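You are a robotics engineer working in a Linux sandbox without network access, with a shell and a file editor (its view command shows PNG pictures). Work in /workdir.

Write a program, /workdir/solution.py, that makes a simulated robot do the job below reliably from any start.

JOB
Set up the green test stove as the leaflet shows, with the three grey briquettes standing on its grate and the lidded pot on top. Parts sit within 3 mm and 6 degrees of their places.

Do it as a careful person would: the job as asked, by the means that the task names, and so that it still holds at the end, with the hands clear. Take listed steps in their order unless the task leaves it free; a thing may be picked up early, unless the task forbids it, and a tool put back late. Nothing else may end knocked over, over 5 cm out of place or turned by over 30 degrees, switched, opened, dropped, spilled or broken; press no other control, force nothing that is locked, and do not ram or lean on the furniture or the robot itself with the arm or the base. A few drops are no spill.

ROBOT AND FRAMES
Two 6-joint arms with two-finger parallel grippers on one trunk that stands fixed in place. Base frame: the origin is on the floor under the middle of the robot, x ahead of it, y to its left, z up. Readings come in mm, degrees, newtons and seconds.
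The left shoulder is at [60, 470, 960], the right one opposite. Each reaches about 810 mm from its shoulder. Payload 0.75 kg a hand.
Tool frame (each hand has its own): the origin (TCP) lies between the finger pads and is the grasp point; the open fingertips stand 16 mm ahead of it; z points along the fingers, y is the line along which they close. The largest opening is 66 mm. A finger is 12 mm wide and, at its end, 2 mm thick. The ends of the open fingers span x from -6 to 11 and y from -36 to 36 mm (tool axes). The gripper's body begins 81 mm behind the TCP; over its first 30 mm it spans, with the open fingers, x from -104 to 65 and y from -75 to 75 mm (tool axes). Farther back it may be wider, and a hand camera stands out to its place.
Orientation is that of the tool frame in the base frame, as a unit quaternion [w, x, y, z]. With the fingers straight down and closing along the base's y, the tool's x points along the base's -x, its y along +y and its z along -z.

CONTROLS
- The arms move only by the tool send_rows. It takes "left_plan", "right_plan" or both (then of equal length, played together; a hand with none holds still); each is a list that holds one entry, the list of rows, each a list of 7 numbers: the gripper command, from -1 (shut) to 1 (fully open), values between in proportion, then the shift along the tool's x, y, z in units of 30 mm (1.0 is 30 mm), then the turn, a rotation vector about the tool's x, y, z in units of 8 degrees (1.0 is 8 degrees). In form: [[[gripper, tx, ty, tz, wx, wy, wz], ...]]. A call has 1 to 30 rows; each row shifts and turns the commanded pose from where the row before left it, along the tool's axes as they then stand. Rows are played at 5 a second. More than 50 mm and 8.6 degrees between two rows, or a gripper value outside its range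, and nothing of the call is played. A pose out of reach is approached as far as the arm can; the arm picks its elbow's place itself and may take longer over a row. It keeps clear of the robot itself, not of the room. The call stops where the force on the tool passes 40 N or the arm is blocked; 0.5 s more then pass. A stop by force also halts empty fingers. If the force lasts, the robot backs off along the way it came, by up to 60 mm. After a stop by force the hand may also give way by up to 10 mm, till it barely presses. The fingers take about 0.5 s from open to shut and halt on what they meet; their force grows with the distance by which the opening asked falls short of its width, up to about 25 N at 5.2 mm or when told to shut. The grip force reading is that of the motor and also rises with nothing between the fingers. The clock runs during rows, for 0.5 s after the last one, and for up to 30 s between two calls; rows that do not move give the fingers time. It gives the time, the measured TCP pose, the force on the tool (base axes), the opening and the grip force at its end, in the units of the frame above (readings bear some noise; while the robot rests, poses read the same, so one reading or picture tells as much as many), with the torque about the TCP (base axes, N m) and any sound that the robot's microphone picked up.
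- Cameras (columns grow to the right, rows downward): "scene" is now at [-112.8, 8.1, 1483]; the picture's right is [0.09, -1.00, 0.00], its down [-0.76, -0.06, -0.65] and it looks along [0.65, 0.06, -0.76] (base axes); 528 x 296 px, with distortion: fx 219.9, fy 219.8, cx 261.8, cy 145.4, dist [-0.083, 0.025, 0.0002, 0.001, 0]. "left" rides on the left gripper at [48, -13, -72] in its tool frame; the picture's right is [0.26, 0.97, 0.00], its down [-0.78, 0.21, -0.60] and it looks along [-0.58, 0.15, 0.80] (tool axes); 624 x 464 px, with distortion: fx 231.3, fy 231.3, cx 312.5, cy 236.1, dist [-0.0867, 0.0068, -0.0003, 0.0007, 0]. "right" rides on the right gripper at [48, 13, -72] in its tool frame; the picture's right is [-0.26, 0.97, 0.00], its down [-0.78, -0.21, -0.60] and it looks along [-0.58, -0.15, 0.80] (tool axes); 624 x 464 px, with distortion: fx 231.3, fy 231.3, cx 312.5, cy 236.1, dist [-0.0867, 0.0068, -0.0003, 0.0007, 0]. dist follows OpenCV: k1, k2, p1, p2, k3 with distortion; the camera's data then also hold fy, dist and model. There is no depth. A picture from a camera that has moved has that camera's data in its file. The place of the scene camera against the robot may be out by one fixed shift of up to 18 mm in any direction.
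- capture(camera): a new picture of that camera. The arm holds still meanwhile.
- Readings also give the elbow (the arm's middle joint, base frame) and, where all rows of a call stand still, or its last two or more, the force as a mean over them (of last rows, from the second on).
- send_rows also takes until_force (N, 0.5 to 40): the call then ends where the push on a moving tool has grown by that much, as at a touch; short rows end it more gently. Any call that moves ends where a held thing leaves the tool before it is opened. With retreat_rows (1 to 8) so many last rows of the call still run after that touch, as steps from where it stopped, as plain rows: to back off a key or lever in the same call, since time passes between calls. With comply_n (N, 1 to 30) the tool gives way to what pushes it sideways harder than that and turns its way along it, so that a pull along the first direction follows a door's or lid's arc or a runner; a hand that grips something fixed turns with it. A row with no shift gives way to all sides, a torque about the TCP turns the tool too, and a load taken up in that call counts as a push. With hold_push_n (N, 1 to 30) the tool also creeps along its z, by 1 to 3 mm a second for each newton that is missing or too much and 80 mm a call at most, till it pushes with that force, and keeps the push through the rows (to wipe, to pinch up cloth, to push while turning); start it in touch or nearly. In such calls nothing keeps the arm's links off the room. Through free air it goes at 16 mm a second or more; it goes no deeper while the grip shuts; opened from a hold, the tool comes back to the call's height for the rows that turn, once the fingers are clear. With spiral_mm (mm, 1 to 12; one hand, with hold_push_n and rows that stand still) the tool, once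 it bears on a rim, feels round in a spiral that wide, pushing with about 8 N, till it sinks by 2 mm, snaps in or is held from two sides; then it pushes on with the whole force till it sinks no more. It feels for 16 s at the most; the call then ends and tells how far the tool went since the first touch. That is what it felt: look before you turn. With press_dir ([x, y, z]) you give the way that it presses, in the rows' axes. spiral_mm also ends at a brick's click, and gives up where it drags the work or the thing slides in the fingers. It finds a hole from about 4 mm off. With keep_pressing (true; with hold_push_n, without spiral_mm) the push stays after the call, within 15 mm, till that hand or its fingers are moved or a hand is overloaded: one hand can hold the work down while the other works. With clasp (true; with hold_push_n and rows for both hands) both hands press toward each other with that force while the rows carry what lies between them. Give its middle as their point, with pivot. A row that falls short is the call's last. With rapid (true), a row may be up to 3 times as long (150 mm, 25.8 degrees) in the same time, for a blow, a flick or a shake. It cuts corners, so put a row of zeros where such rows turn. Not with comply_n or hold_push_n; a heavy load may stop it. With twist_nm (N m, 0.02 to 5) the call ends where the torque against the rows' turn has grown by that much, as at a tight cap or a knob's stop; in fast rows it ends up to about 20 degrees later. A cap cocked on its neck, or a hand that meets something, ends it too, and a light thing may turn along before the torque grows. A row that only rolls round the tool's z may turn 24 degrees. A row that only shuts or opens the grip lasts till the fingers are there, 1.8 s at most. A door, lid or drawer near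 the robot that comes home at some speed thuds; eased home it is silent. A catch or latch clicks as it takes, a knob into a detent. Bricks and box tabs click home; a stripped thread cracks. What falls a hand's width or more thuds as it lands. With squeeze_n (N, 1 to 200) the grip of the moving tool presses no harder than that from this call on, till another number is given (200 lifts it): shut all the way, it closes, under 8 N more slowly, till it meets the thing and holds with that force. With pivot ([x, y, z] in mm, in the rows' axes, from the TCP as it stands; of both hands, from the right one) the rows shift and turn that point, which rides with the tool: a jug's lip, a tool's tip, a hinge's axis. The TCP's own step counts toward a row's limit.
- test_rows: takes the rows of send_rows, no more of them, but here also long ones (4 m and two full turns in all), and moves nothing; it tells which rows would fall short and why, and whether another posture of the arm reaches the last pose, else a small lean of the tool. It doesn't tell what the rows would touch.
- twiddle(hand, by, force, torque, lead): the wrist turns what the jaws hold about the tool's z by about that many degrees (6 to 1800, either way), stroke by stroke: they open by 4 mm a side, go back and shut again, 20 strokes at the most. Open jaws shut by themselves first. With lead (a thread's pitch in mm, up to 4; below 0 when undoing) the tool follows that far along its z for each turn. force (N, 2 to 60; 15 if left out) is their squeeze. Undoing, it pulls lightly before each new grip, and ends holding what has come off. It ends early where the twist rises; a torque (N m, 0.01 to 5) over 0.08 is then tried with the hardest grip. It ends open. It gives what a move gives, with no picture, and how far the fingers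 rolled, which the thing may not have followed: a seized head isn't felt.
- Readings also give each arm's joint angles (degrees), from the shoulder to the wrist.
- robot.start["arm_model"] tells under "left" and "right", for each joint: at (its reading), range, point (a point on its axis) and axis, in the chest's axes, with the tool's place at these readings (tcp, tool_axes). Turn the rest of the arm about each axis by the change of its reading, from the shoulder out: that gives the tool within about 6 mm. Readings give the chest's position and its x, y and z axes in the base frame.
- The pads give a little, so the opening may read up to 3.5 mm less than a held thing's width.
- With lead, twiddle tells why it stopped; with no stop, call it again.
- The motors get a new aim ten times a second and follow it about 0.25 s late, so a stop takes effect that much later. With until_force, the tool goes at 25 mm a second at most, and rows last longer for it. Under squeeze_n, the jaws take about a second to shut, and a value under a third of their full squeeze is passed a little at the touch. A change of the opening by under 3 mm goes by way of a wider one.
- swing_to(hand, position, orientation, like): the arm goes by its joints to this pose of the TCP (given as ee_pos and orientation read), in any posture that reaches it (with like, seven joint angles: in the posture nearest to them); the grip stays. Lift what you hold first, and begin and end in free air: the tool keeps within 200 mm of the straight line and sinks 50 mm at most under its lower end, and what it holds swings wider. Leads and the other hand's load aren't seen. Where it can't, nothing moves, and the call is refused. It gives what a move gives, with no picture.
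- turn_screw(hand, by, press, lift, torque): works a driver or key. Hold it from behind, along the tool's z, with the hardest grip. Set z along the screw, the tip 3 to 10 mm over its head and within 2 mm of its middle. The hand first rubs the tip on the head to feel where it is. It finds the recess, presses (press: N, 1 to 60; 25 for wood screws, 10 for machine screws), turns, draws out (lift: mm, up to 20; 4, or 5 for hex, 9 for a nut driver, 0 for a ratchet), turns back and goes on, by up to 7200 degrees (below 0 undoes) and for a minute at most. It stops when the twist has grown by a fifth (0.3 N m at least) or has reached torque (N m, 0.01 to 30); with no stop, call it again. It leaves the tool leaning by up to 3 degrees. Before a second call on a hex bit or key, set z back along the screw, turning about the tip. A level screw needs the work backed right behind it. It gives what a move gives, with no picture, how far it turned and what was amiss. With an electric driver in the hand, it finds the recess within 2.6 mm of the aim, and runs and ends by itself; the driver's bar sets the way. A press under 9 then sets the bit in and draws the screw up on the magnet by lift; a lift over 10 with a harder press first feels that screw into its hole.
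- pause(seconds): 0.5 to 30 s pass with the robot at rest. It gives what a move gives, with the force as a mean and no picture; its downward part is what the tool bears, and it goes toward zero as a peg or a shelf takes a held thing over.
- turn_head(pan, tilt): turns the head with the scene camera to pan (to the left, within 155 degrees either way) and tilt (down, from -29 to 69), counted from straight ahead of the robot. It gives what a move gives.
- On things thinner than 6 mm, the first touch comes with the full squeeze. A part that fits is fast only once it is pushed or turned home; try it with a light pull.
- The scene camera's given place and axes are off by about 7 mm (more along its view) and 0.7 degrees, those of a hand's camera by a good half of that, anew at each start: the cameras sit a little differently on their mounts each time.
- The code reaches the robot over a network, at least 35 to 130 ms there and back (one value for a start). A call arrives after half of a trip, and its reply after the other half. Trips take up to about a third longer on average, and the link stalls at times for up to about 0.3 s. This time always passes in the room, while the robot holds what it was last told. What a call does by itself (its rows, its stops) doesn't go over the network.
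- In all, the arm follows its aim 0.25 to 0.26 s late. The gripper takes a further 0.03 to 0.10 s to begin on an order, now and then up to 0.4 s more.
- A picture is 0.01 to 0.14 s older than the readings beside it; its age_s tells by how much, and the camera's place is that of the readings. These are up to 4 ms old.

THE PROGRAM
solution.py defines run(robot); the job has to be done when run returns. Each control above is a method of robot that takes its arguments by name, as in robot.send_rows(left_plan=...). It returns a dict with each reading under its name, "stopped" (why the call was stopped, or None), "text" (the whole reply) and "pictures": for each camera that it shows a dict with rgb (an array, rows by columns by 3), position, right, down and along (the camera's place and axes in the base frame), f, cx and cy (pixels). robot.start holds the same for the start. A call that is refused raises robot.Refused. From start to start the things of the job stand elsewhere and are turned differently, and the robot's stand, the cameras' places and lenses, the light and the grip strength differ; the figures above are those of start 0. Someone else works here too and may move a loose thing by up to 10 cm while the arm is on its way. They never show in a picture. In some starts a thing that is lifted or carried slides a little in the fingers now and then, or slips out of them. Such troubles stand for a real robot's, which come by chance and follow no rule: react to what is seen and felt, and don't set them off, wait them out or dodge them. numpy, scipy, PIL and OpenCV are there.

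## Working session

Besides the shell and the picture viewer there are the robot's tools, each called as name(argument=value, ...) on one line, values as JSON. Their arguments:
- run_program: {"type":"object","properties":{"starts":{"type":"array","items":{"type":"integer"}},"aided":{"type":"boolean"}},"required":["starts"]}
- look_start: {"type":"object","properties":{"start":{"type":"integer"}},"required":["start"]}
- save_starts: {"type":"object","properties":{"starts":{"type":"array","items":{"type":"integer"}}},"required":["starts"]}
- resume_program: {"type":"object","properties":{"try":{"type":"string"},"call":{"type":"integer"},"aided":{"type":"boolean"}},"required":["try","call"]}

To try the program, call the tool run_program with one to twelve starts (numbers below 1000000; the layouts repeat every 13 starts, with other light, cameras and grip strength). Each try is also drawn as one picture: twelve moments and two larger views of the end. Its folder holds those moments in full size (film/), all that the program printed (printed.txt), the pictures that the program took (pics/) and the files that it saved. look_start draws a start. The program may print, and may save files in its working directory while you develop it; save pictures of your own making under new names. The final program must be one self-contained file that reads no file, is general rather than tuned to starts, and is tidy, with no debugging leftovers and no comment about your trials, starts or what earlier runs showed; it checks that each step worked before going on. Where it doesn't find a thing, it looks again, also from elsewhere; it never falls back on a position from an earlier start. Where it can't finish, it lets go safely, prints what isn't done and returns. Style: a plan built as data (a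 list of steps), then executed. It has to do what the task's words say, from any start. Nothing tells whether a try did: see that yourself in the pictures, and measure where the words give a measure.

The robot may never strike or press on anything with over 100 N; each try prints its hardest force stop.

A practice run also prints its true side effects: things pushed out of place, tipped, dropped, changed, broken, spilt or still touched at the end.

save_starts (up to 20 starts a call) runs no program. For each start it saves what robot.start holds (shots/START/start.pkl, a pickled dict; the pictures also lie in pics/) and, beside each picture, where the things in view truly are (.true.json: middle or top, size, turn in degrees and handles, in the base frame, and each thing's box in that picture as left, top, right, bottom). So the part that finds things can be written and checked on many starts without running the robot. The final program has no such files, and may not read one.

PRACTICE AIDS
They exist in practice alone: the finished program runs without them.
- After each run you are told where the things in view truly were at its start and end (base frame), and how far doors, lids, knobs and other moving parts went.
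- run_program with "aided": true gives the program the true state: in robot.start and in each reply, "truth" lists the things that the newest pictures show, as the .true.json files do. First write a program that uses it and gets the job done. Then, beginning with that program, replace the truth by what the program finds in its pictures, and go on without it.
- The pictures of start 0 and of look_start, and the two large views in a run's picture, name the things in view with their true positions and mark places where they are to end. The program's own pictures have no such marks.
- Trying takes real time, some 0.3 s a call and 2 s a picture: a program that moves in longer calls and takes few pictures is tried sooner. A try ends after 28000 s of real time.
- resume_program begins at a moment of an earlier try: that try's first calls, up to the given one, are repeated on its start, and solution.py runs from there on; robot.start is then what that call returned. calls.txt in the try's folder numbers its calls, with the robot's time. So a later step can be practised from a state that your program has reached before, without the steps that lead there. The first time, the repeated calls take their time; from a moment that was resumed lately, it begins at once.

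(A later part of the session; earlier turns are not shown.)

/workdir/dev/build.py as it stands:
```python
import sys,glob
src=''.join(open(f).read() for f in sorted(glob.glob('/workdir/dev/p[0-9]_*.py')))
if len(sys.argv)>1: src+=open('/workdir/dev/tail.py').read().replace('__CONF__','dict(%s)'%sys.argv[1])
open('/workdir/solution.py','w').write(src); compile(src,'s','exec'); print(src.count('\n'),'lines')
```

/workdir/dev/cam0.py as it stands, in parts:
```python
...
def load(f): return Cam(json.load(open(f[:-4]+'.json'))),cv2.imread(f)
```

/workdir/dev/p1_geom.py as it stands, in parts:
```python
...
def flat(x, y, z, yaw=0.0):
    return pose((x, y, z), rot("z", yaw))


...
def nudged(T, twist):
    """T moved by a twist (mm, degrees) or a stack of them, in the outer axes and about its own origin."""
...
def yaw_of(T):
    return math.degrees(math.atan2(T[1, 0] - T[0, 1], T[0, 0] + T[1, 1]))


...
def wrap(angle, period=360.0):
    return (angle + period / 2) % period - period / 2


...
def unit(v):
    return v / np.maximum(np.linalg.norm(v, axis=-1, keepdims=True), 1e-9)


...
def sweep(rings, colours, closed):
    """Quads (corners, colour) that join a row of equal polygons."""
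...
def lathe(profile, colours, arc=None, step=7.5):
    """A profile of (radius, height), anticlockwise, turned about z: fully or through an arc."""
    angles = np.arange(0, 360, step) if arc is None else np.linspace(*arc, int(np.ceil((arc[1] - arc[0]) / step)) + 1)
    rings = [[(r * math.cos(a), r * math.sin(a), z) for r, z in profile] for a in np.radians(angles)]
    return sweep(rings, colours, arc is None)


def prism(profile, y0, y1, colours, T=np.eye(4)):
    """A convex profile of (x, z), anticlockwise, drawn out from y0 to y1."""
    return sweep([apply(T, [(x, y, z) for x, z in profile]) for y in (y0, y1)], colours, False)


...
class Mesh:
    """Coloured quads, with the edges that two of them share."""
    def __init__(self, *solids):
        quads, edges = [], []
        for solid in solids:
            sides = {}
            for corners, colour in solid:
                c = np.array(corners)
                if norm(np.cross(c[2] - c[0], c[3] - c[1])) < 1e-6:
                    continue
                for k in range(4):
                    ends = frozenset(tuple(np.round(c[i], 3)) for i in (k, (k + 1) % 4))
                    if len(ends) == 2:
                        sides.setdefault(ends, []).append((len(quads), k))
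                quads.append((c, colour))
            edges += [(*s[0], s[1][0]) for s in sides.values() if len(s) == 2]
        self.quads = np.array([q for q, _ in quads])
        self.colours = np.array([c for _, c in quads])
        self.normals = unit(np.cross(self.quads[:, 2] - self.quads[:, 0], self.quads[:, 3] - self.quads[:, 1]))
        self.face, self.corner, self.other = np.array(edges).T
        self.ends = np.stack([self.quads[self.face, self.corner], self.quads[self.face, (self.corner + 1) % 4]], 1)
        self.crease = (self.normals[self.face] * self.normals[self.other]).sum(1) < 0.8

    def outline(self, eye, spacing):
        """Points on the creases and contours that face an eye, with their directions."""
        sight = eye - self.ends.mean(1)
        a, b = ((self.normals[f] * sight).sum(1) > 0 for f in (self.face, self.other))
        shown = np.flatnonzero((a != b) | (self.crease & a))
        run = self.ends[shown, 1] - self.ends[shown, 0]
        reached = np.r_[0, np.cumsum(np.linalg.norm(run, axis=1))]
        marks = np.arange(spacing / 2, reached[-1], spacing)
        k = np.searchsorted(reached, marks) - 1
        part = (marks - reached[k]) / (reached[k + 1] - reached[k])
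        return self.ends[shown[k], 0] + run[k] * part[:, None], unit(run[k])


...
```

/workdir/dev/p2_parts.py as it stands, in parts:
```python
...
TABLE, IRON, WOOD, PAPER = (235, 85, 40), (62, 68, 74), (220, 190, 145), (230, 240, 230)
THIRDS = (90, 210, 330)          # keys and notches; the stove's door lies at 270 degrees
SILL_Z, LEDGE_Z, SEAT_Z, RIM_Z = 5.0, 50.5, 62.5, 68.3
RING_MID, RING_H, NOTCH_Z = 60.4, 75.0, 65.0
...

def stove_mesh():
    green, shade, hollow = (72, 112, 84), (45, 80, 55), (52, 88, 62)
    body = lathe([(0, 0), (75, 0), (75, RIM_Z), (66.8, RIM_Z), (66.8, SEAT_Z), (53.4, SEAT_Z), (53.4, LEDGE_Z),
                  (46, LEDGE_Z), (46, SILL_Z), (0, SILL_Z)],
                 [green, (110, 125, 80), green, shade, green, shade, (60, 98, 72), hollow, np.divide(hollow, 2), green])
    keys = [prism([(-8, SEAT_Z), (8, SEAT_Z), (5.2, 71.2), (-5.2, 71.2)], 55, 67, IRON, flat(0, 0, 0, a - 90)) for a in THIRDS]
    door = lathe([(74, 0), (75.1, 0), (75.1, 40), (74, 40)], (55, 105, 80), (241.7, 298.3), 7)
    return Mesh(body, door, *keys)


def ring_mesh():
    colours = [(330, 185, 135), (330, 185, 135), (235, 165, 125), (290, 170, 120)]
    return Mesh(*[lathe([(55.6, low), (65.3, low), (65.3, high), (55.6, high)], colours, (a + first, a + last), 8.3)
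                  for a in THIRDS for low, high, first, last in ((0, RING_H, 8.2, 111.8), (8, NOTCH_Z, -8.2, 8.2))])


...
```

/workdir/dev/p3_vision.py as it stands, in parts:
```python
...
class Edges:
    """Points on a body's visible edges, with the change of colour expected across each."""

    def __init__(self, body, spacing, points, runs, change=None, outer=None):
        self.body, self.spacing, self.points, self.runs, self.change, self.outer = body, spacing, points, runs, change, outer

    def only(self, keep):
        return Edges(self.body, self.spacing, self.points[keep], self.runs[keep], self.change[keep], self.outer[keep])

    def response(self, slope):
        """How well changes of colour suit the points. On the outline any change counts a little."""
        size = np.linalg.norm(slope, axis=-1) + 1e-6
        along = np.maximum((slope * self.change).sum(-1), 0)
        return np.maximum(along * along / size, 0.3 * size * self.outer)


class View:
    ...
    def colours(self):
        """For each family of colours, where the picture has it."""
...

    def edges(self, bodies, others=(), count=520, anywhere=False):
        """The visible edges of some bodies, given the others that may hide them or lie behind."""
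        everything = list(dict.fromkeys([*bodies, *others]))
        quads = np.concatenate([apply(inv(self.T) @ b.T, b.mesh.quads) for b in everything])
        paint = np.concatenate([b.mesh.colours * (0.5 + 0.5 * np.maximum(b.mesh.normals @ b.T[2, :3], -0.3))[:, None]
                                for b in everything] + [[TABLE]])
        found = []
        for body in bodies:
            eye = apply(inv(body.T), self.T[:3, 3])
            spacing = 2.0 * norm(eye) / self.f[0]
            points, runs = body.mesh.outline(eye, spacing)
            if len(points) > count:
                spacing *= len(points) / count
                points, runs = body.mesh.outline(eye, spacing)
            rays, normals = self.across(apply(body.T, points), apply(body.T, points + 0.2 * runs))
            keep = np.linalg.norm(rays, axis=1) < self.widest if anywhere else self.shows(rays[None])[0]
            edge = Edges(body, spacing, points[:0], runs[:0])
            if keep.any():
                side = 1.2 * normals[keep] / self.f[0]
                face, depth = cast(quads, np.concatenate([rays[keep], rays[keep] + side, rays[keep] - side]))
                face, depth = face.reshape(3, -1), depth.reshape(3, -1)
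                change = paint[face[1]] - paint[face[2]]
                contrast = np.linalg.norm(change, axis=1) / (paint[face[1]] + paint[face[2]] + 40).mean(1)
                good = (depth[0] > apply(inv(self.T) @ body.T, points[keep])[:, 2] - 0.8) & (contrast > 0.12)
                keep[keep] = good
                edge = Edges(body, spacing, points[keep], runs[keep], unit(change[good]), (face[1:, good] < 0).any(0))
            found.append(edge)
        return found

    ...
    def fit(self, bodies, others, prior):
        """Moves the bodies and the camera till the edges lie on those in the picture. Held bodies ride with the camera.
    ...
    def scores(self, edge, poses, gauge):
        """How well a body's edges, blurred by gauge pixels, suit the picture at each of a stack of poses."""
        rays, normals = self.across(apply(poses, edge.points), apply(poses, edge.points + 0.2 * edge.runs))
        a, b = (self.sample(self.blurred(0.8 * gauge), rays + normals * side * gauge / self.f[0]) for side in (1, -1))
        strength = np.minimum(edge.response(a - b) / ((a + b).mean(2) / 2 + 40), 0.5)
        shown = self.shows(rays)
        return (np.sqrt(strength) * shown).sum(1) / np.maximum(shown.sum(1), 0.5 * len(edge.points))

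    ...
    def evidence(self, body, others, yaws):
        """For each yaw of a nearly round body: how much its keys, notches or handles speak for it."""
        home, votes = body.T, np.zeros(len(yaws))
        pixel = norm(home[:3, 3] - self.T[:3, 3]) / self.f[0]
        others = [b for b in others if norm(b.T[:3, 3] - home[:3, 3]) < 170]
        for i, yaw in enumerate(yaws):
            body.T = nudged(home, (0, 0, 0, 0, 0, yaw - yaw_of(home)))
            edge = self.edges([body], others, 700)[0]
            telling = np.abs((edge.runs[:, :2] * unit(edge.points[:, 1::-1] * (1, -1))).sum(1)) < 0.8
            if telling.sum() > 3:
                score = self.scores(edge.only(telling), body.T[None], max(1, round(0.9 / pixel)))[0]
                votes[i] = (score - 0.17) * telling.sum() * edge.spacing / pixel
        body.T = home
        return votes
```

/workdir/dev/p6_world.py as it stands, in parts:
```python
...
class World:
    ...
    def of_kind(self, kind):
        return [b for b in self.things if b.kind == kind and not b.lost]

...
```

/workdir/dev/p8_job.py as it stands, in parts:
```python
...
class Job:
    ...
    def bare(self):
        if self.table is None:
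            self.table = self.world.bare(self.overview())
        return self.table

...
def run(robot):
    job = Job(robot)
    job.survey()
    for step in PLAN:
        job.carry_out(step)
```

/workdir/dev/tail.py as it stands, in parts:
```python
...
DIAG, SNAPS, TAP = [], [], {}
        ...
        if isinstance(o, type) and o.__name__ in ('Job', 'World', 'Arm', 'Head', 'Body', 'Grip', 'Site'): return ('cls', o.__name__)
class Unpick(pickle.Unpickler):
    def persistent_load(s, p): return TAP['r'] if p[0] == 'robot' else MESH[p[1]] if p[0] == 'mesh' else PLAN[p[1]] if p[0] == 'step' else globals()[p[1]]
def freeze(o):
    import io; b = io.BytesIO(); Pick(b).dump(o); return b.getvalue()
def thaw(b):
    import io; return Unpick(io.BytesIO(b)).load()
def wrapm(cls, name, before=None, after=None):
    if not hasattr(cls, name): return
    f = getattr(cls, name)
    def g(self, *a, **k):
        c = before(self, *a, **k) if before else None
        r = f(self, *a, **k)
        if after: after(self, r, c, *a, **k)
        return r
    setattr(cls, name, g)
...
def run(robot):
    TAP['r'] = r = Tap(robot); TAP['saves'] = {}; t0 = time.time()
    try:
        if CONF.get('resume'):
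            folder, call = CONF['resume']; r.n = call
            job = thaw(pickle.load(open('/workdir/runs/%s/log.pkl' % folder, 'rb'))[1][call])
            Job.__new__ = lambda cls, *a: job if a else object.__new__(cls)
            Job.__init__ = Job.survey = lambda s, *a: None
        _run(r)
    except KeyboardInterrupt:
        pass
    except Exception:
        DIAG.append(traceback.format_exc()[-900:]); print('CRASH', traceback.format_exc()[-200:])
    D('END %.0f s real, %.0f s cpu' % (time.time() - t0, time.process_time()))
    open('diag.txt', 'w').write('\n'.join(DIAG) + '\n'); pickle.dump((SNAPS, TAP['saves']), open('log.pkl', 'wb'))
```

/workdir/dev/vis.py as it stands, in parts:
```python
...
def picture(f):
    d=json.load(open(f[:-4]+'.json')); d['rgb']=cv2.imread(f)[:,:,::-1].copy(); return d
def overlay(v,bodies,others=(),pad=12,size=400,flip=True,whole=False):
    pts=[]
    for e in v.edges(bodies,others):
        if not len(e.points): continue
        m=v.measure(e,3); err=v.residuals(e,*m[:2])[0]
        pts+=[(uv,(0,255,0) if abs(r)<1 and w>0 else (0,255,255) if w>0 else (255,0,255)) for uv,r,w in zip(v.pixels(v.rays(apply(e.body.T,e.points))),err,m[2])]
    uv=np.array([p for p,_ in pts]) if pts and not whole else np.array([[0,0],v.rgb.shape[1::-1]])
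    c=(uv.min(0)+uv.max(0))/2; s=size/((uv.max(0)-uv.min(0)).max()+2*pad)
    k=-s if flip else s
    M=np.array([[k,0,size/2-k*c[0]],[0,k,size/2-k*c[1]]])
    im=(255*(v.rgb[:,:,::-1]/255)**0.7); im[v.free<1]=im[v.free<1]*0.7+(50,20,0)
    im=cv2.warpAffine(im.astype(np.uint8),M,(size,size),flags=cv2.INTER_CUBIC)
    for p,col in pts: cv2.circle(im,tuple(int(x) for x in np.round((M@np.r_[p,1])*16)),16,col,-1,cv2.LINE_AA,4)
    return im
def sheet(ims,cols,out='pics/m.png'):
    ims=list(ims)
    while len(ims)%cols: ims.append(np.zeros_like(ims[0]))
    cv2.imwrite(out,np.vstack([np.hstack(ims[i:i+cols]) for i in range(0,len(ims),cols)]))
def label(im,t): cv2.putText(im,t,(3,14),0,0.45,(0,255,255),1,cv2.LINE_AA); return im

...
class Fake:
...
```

```bash
cd /workdir; python3 - <<'E'
s=open('dev/p3_vision.py').read()
s=s.replace('''        everything = list(dict.fromkeys([*bodies, *others]))
''','''        if not bodies:
            return []
        everything = list(dict.fromkeys([*bodies, *others]))
''')
open('dev/p3_vision.py','w').write(s)
E
python3 dev/build.py "moves=1"
```

```text
1483 lines
```

run_program(starts=[5], aided=true)

```text
start 5: the program ran to its end; ended at 100 s after 27 calls; force stops 0; side effects: none; picture: runs/015_start5/film.png
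truly, at the start (base frame, mm): silver ash pan middle [359.0, -182.0, 764.0], turned -16.0 degrees; black grate middle [459.0, 281.0, 774.0], turned -94.0 degrees; grey test briquette middle [395.0, -52.0, 783.0], turned -147.0 degrees; grey test briquette middle [381.0, -308.0, 783.0], turned -38.0 degrees; grey test briquette middle [501.0, -243.0, 783.0], turned -130.0 degrees; clay fire ring middle [501.0, -96.0, 787.0], turned -89.0 degrees; black pot rest middle [366.0, 283.0, 770.0], turned 34.0 degrees; black pot rest middle [288.0, 269.0, 770.0], turned -139.0 degrees; black pot rest middle [305.0, 93.0, 770.0], turned -175.0 degrees; silver test pot middle [611.0, 291.0, 780.0], turned -93.0 degrees; silver pot lid middle [634.0, -250.0, 768.0], turned -87.0 degrees; green stove body middle [450.0, 100.0, 785.0], turned -45.0 degrees
truly, at the end (base frame, mm): silver ash pan middle [359.0, -182.0, 764.0], turned -16.0 degrees; black grate middle [459.0, 281.0, 774.0], turned -94.0 degrees; grey test briquette middle [395.0, -52.0, 783.0], turned -147.0 degrees; grey test briquette middle [381.0, -308.0, 783.0], turned -38.0 degrees; grey test briquette middle [501.0, -243.0, 783.0], turned -130.0 degrees; clay fire ring middle [501.0, -96.0, 787.0], turned -89.0 degrees; black pot rest middle [366.0, 283.0, 770.0], turned 34.0 degrees; black pot rest middle [288.0, 269.0, 770.0], turned -139.0 degrees; black pot rest middle [305.0, 93.0, 770.0], turned -175.0 degrees; silver test pot middle [611.0, 291.0, 780.0], turned -93.0 degrees; silver pot lid middle [634.0, -250.0, 768.0], turned -87.0 degrees; stove leaflet middle [424.0, 565.0, 883.0], turned -90.0 degrees
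CRASH .next_move(candidates, site)
  File "solution.py", line 1184, in next_move
    raise Trouble(f"no way was found to move the {candidates[0].kind}")
<run_path>.Trouble: no way was found to move the pan
```

```bash
cd /workdir; cat runs/015_start5/diag.txt | cut -c1-190 | head -120
```

```text
   3   10   moved 38 miss [ 0.9 -0.2 -1.7 -0.1  0.2 -0.4] F [7.8, 1.8, 9.7]
   6   19   moved 29 miss [ 2.5 -0.3 -1.7  0.2 -0.2 -0.1] F [7.0, -1.6, 7.1]
   8   20   look scene 
   8   20   found st(458,90,-45) le(431,557,-0) ri(507,-106,30) pa(365,-190,-16) li(641,-262,0) po(621,282,88) gr(466,270,0) br(511,-255,0) br(390,-321,-0) br(401,-61,0) re(311,86,12) re(296
   9   34   moved 23 miss [ 0.6  0.3 -0.2  0.1 -0.3  0.1] F [2.8, -2.4, 2.2]
  10   34   look left st89 le76 gr93 re93 re96 re93
  11   42   moved 23 miss [-1.2 -0.2  0.4 -0.2 -0.1 -0.4] F [-5.2, -3.8, -11.9]
  13   50   moved 28 miss [ 1.1  1.6  1.1  0.2 -0.2 -0.3] F [-3.4, -5.8, -6.2]
  14   50   look right st92 ri89 pa89 li99 br60 br44! br68 re100
  16   61   moved 28 miss [-1.2  0.1 -1.1  0.2  0.3  0.5] F [7.6, -0.7, 8.3]
  17   68   moved 27 miss [-0.5 -1.8  3.7 -0.5 -0.3 -0.4] F [8.9, -4.9, 3.0]
  18   68   look left st88 ri96 pa69 po75 re55
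  19   76   moved 27 miss [ 1.1  1.6 -2.4  0.2  0.2  0.4] F [8.1, 1.7, 9.5]
  20   83   moved 27 miss [ 0.   3.   1.5  0.1 -0.5  0.3] F [-6.5, -7.7, -3.9]
  21   83   sure ring 30
  21   83   sure pot 85
  21   83   look right st90 ri79 po87 re84 re74 re77
  22   89   moved 11 miss [-0.7 -0.5  5.4  0.2 -0.2  0.6] F [-13.3, -7.0, -2.4]
  23   89   look right st86 ri86 po89 gr83 br34! re80
  23   89 STEP slide the ash pan into the door
  25   98   moved 30 miss [-1.8  0.1 -2.2  0.   0.4 -0.6] F [4.0, -0.6, 4.9]
  27  100   look scene st86 le76 ri86 pa93 li96 po91 gr100 br94 br97 br92 re91 re91 re83
  27  100 TROUBLE no way was found to move the pan
Traceback (most recent call last):
  File "solution.py", line 1477, in run
    _run(r)
    ~~~~^^^
  File "solution.py", line 1388, in run
    job.carry_out(step)
    ~~~~~~~~~~~~~^^^^^^
  File "solution.py", line 1427, in g
    r = f(self, *a, **k)
  File "solution.py", line 1379, in carry_out
    move = Planner(self.world.arms, self.world.things, self.bare).next_move(candidates, site)
  File "solution.py", line 1184, in next_move
    raise Trouble(f"no way was found to move the {candidates[0].kind}")
<run_path>.Trouble: no way was found to move the pan

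  27  100 END 134 s real, 22 s cpu
```

```bash
cd /workdir; cat >> dev/vis.py <<'E'

_t=open(D+'/tail.py').read(); TAP={'r':None}
exec(_t[_t.index('class Unpick'):_t.index('def freeze')]); exec(_t[_t.index('def thaw'):_t.index('def wrapm')])
class Run:
    def __init__(s,name):
        s.dir=glob.glob('/workdir/runs/%s*'%name)[0]; sn,s.saves=pickle.load(open(s.dir+'/log.pkl','rb')); s.snaps={x[0]:x for x in sn}; s.fake=Fake(None)
    def pic(s,n): return picture(glob.glob(s.dir+'/pics/%03d_%s.png'%(n-(min(s.saves) if len(glob.glob(s.dir+'/pics/%03d_*'%max(s.snaps)))==0 else 0),s.snaps[n][1]))[0])
    def world(s,n,after=False):
        "world before (or after) look n, its eye; the fake robot is primed with the picture"
        TAP['r']=s.fake; W=thaw(s.snaps[n][3 if after else 2]); s.fake.next=s.pic(n)
        return W,{'scene':W.head,'left':W.arms[0],'right':W.arms[1]}[s.snaps[n][1]]
    def view(s,n):
        W,e=s.world(n,True); 
        if e is not W.head: e.checks=0
        return W,W.picture(e)
    def job(s,n): TAP['r']=s.fake; return thaw(s.saves[n])
E
cat > dev/show.py <<'E'
# show.py run size cols n[:kind,kind][r] ...   overlays of the belief after a look (r: raw crop, no dots)
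exec(open('dev/vis.py').read())
R=Run(sys.argv[1]); size=int(sys.argv[2]); ims=[]
for a in sys.argv[4:]:
    raw=a.endswith('!'); n,_,k=a.rstrip('!').partition(':'); W,v=R.view(int(n)); B=[b for b in W.things if not k or b.kind in k.split(',') or 'held' in k and b.held]
    ims.append(label(overlay(v,B,W.things,size=size,whole=not k,flip=R.snaps[int(n)][1]!='scene',dots=not raw),a))
sheet(ims,int(sys.argv[3]))
E
sed -i 's/flip=True,whole=False)/flip=True,whole=False,dots=True)/; s/for p,col in pts: cv2.circle/for p,col in pts*dots: cv2.circle/' dev/vis.py
python3 dev/show.py 015_ 440 3 18:stove! 21:stove! 23:stove! 18:stove 21:stove 23:stove
```

```text
Traceback (most recent call last):
  File "/workdir/dev/show.py", line 5, in <module>
    raw=a.endswith('!'); n,_,k=a.rstrip('!').partition(':'); W,v=R.view(int(n)); B=[b for b in W.things if not k or b.kind in k.split(',') or 'held' in k and b.held]
                                                                 ~~~~~~^^^^^^^^
  File "<string>", line 54, in view
  File "<string>", line 51, in world
  File "<string>", line 48, in pic
IndexError: list index out of range
```

View /workdir/pics/m.png

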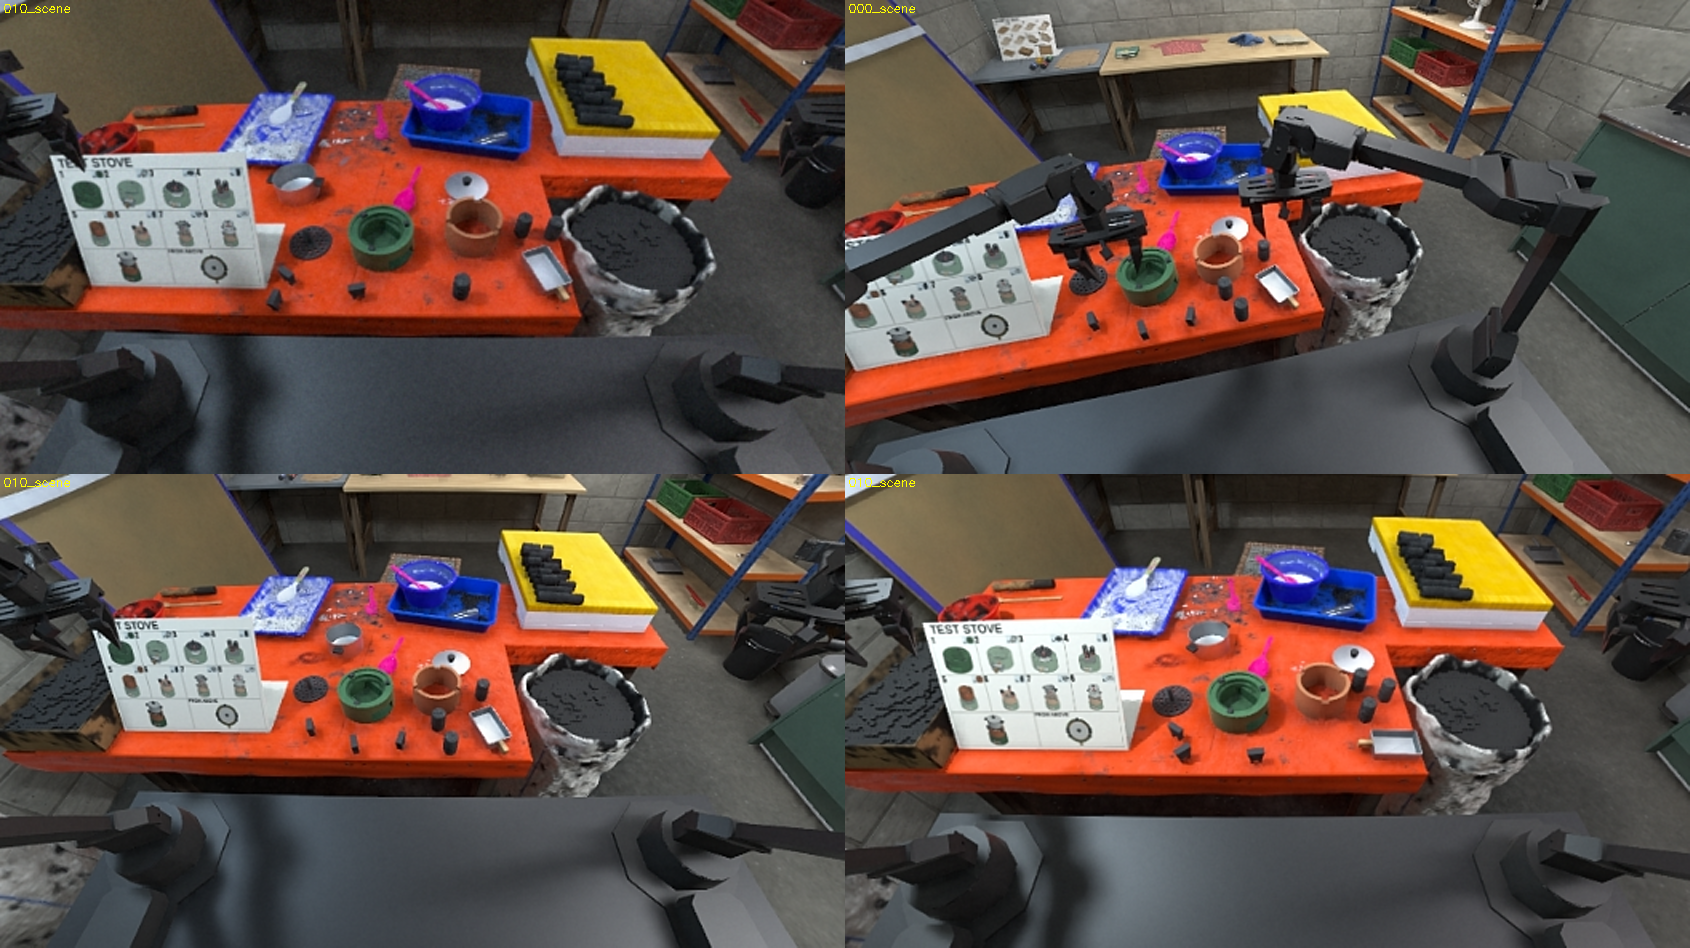

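```bash
cd /workdir; ls runs/015_start5/pics | grep png | tr '\n' ' '; cut -c1-60 runs/015_start5/calls.txt | head -30
```

```text
000_left.png 000_right.png 000_scene.png 010_scene.png 013_left.png 019_right.png 025_left.png 030_right.png 033_right.png 038_scene.png 1 0.8 s swing_to
2 7.5 s send_rows
3 10.4 s send_rows
4 11.3 s swing_to
5 17.9 s send_rows
6 19.0 s send_rows
7 20.3 s turn_head
8 20.5 s capture
9 34.4 s send_rows
10 34.5 s capture
11 42.5 s send_rows
12 49.1 s send_rows
13 50.0 s send_rows
14 50.1 s capture
15 60.0 s send_rows
16 60.8 s send_rows
17 67.5 s send_rows
18 67.7 s capture
19 76.5 s send_rows
20 83.4 s send_rows
21 83.6 s capture
22 88.9 s send_rows
23 89.1 s capture
24 97.2 s send_rows
25 98.5 s send_rows
26 99.6 s turn_head
27 99.8 s capture
```

```bash
cd /workdir; python3 - <<'E'
s=open('dev/vis.py').read()
a=s.index("    def pic(s,n)"); b=s.index("    def world(s,n")
s=s[:a]+'''    def pic(s,n):
        fs=sorted(glob.glob(s.dir+'/pics/*.png'),key=lambda f:int(os.path.basename(f).split('_')[0])); f=fs[sorted(s.snaps).index(n)-len(s.snaps)]
        assert s.snaps[n][1] in f; return picture(f)
'''+s[b:]
open('dev/vis.py','w').write(s)
E
python3 dev/show.py 015_ 440 3 18:stove! 21:stove! 23:stove! 18:stove 21:stove 23:stove
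```

```text
(no output)
```

View /workdir/pics/m.png

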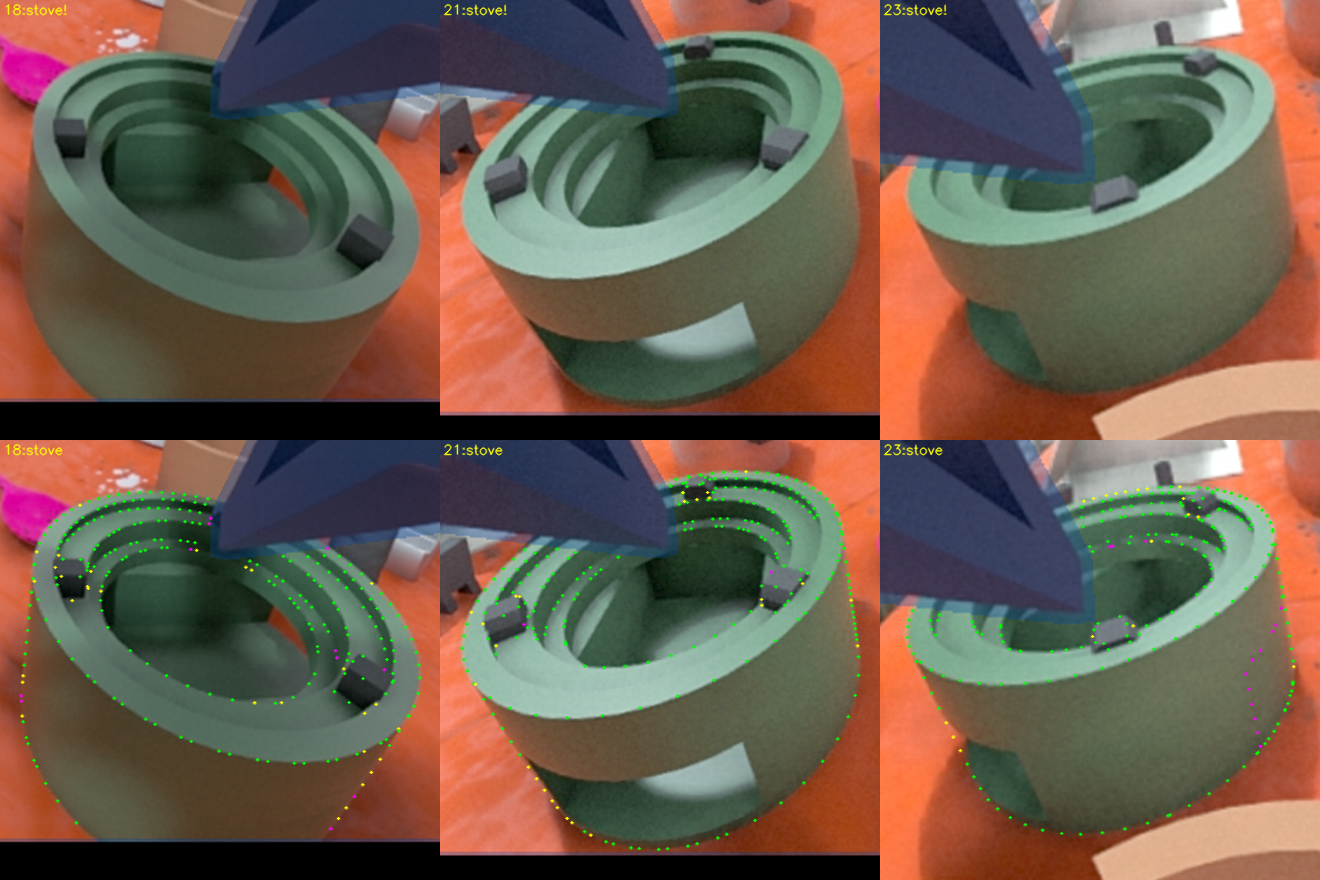

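```bash
cd /workdir; python3 - <<'E'
s=open('dev/p2_parts.py').read()
a=s.index('def stove_mesh'); b=s.index('def ring_mesh')
s=s[:a]+'''def stove_mesh():
    green, olive, shade = (72, 112, 84), (110, 125, 80), (45, 80, 55)
    floor = lathe([(0, 0), (75, 0), (75, SILL_Z), (0, SILL_Z)], [olive, olive, SHADOWED, olive])
    top = lathe([(46, DOOR_Z), (75, DOOR_Z), (75, RIM_Z), (66.8, RIM_Z), (66.8, SEAT_Z), (53.4, SEAT_Z), (53.4, LEDGE_Z), (46, LEDGE_Z)],
                [SHADOWED, olive, green, shade, green, shade, (60, 98, 72), (52, 88, 62)])
    keys = [prism([(-8, SEAT_Z), (8, SEAT_Z), (5.2, 71.2), (-5.2, 71.2)], 55, 67, IRON, flat(0, 0, 0, a - 90)) for a in THIRDS]
    walls, jamb = [], math.degrees(math.acos(DOOR_X / 75))
    for first, last in ((-jamb, jamb), (180 - jamb, 180 + jamb), (37.5, 142.5)):
        angles = np.radians([last, *[a for a in np.arange(262.5, -90, -7.5) if first < a < last], first])
        walls.append(sweep([[(75 * math.cos(a), 75 * math.sin(a), z) for a in angles] for z in (SILL_Z, DOOR_Z)],
                           [olive] * (len(angles) - 1) + [SHADOWED], False))
    return Mesh(floor, top, *walls, *keys)


'''+s[b:]
s=s.replace('''THIRDS = (''','''SHADOWED = (0, 0, 0)             # stands for a face whose shade cannot be foretold
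THIRDS = (''').replace("SILL_Z, LEDGE_Z, SEAT_Z, RIM_Z = 5.0, 50.5, 62.5, 68.3","DOOR_X, SILL_Z, DOOR_Z, LEDGE_Z, SEAT_Z, RIM_Z = 35.5, 5.0, 40.0, 50.5, 62.5, 68.3")
open('dev/p2_parts.py','w').write(s)

s=open('dev/p1_geom.py').read()
s=s.replace('''.sum(1) < 0.8

''','''.sum(1) < 0.8
        middles = self.ends.mean(1)
        circles = np.round(np.c_[np.hypot(middles[:, 0], middles[:, 1]), middles[:, 2]])
        _, circle, count = np.unique(circles, axis=0, return_inverse=True, return_counts=True)
        self.telling = count[circle.ravel()] < 36           # edges that do not run all the way round

''')
s=s.replace('''that face an eye, with their directions."""''','''that face an eye, with their directions and whether they tell the yaw."""''')
s=s.replace("part[:, None], unit(run[k])","part[:, None], unit(run[k]), self.telling[shown[k]]")
open('dev/p1_geom.py','w').write(s)

s=open('dev/p3_vision.py').read()
s=s.replace('''    def __init__(self, body, spacing, points, runs, change=None, outer=None):
        self.body, self.spacing, self.points, self.runs, self.change, self.outer = body, spacing, points, runs, change, outer

    def only(self, keep):
        return Edges(self.body, self.spacing, self.points[keep], self.runs[keep], self.change[keep], self.outer[keep])

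    def response(self, slope):
        """How well changes of colour suit the points. On the outline any change counts a little."""''','''    def __init__(self, body, points, runs, change=None, vague=None):
        self.body, self.points, self.runs, self.change, self.vague = body, points, runs, change, vague

    def response(self, slope):
        """How well changes of colour suit the points. Where one side's colour is vague, any change counts in part."""''')
s=s.replace("0.3 * size * self.outer","size * self.vague")
s=s.replace("count=520, anywhere=False):","count=520, anywhere=False, telling=False):")
s=s.replace('''            points, runs = body.mesh.outline(eye, spacing)
            if len(points) > count:
                spacing *= len(points) / count
                points, runs = body.mesh.outline(eye, spacing)
''','''            points, runs, tells = body.mesh.outline(eye, spacing)
            if telling:
                points, runs = np.r_[points[:1], points[tells]], np.r_[runs[:1], runs[tells]]
            elif len(points) > count:
                points, runs, _ = body.mesh.outline(eye, spacing * len(points) / count)
''')
s=s.replace("Edges(body, spacing, points[:0], runs[:0])","Edges(body, points[:0], runs[:0])")
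s=s.replace('''                edge = Edges(body, spacing, points[keep], runs[keep], unit(change[good]), (face[1:, good] < 0).any(0))
''','''                vague = np.maximum(0.3 * (face[1:] < 0), 0.8 * (paint[face[1:]].sum(2) == 0)).max(0)
                edge = Edges(body, points[keep], runs[keep], unit(change[good]), vague[good])
''')
s=s.replace('''            edge = self.edges([body], others, 700)[0]
            telling = np.abs((edge.runs[:, :2] * unit(edge.points[:, 1::-1] * (1, -1))).sum(1)) < 0.8
            if telling.sum() > 3:
                score = self.scores(edge.only(telling), body.T[None], max(1, round(0.9 / pixel)))[0]
                votes[i] = (score - 0.17) * telling.sum() * edge.spacing / pixel
''','''            edge = self.edges([body], others, telling=True)[0]
            if len(edge.points) > 3:
                votes[i] = (self.scores(edge, body.T[None], max(1, round(0.9 / pixel)))[0] - 0.2) * 2 * len(edge.points)
''')
open('dev/p3_vision.py','w').write(s)
E
cat > dev/t8.py <<'E'
exec(open('dev/vis.py').read())
R=Run('015_'); ims=[]
for n in (8,10,14,18,21,23):
    W,v=R.view(n); S=W.of_kind('stove')[0]; yaws=np.arange(0,360,2.5); t=time.time(); e=v.evidence(S,W.things,yaws)
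    print(n,[round(e[np.abs(wrap(yaws-a))<6].max()) for a in (-45,75,195)],round(e[np.abs(wrap(yaws+45,120))>10].max()),'%.1fs'%(time.time()-t))
    S.T=nudged(S.T,(0,0,0,0,0,120*round(wrap(-45-yaw_of(S.T))/120))); v.fit([S],W.things,np.diag(np.square([1,1,1,.5,.5,2]+[.01]*6)))
    if n>14: ims.append(overlay(v,[S],W.things,size=440))
sheet(ims,3)
J=R.job(23); W,v=R.view(27); b=W.bare(v); cv2.imwrite('pics/b.png',cv2.resize(np.clip(b*3,0,255).astype(np.uint8)[::-1,::-1],None,fx=3,fy=3))
E
OMP_NUM_THREADS=1 python3 dev/t8.py; python3 -c "
import cv2,numpy as np
a=cv2.imread('/workdir/pics/m.png');b=cv2.imread('/workdir/pics/b.png');b=np.pad(b,((0,0),(0,a.shape[1]-b.shape[1]),(0,0)));cv2.imwrite('/workdir/pics/m.png',np.vstack([a,b[100:]]))"
```

```text
Traceback (most recent call last):
  File "/workdir/dev/t8.py", line 4, in <module>
    W,v=R.view(n); S=W.of_kind('stove')[0]; yaws=np.arange(0,360,2.5); t=time.time(); e=v.evidence(S,W.things,yaws)
                     ~~~~~~~~~~~~~~~~~~^^^
IndexError: list index out of range
[ WARN:0@0.026] global loadsave.cpp:275 findDecoder imread_('/workdir/pics/b.png'): can't open/read file: check file path/integrity
Traceback (most recent call last):
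  File "<string>", line 3, in <module>
    a=cv2.imread('/workdir/pics/m.png');b=cv2.imread('/workdir/pics/b.png');b=np.pad(b,((0,0),(0,a.shape[1]-b.shape[1]),(0,0)));cv2.imwrite('/workdir/pics/m.png',np.vstack([a,b[100:]]))
                                                                                                            ^^^^^^^
AttributeError: 'NoneType' object has no attribute 'shape'
```

View /workdir/pics/m.png

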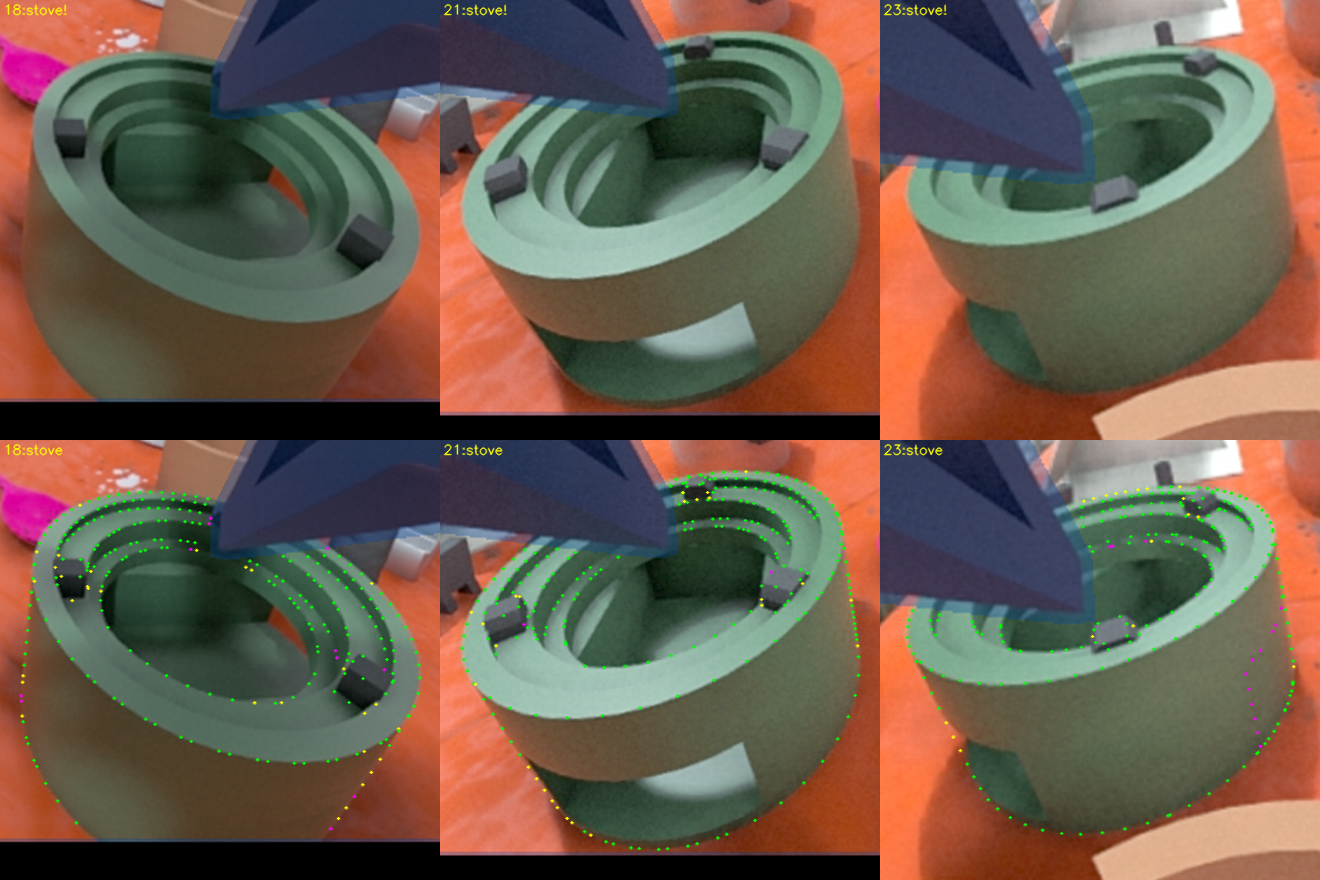

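```bash
cd /workdir; python3 - <<'E'
s=open('dev/p1_geom.py').read()
s=s.replace('''        self.telling = count[circle.ravel()] < 36           # edges that do not run all the way round
''','''        hollow = self.colours.sum(1) == 0
        self.telling = (count[circle.ravel()] < 36) | hollow[self.face] | hollow[self.other]    # not the same all round
''')
open('dev/p1_geom.py','w').write(s)
E
sed -i 's/for n in (8,10,14/for n in (27,10,14/' dev/t8.py; OMP_NUM_THREADS=1 python3 dev/t8.py && python3 -c "
import cv2,numpy as np
a=cv2.imread('/workdir/pics/m.png');b=cv2.imread('/workdir/pics/b.png');b=np.pad(b,((0,0),(0,a.shape[1]-b.shape[1]),(0,0)));cv2.imwrite('/workdir/pics/m.png',np.vstack([a,b[100:]]))"
```

```text
27 [66, 49, 58] 53 0.7s
10 [60, 48, 48] 58 0.9s
14 [83, 31, 32] 50 0.8s
18 [121, 66, 61] 55 2.1s
21 [226, 121, 103] 100 2.0s
23 [127, 75, 52] 69 1.6s
```

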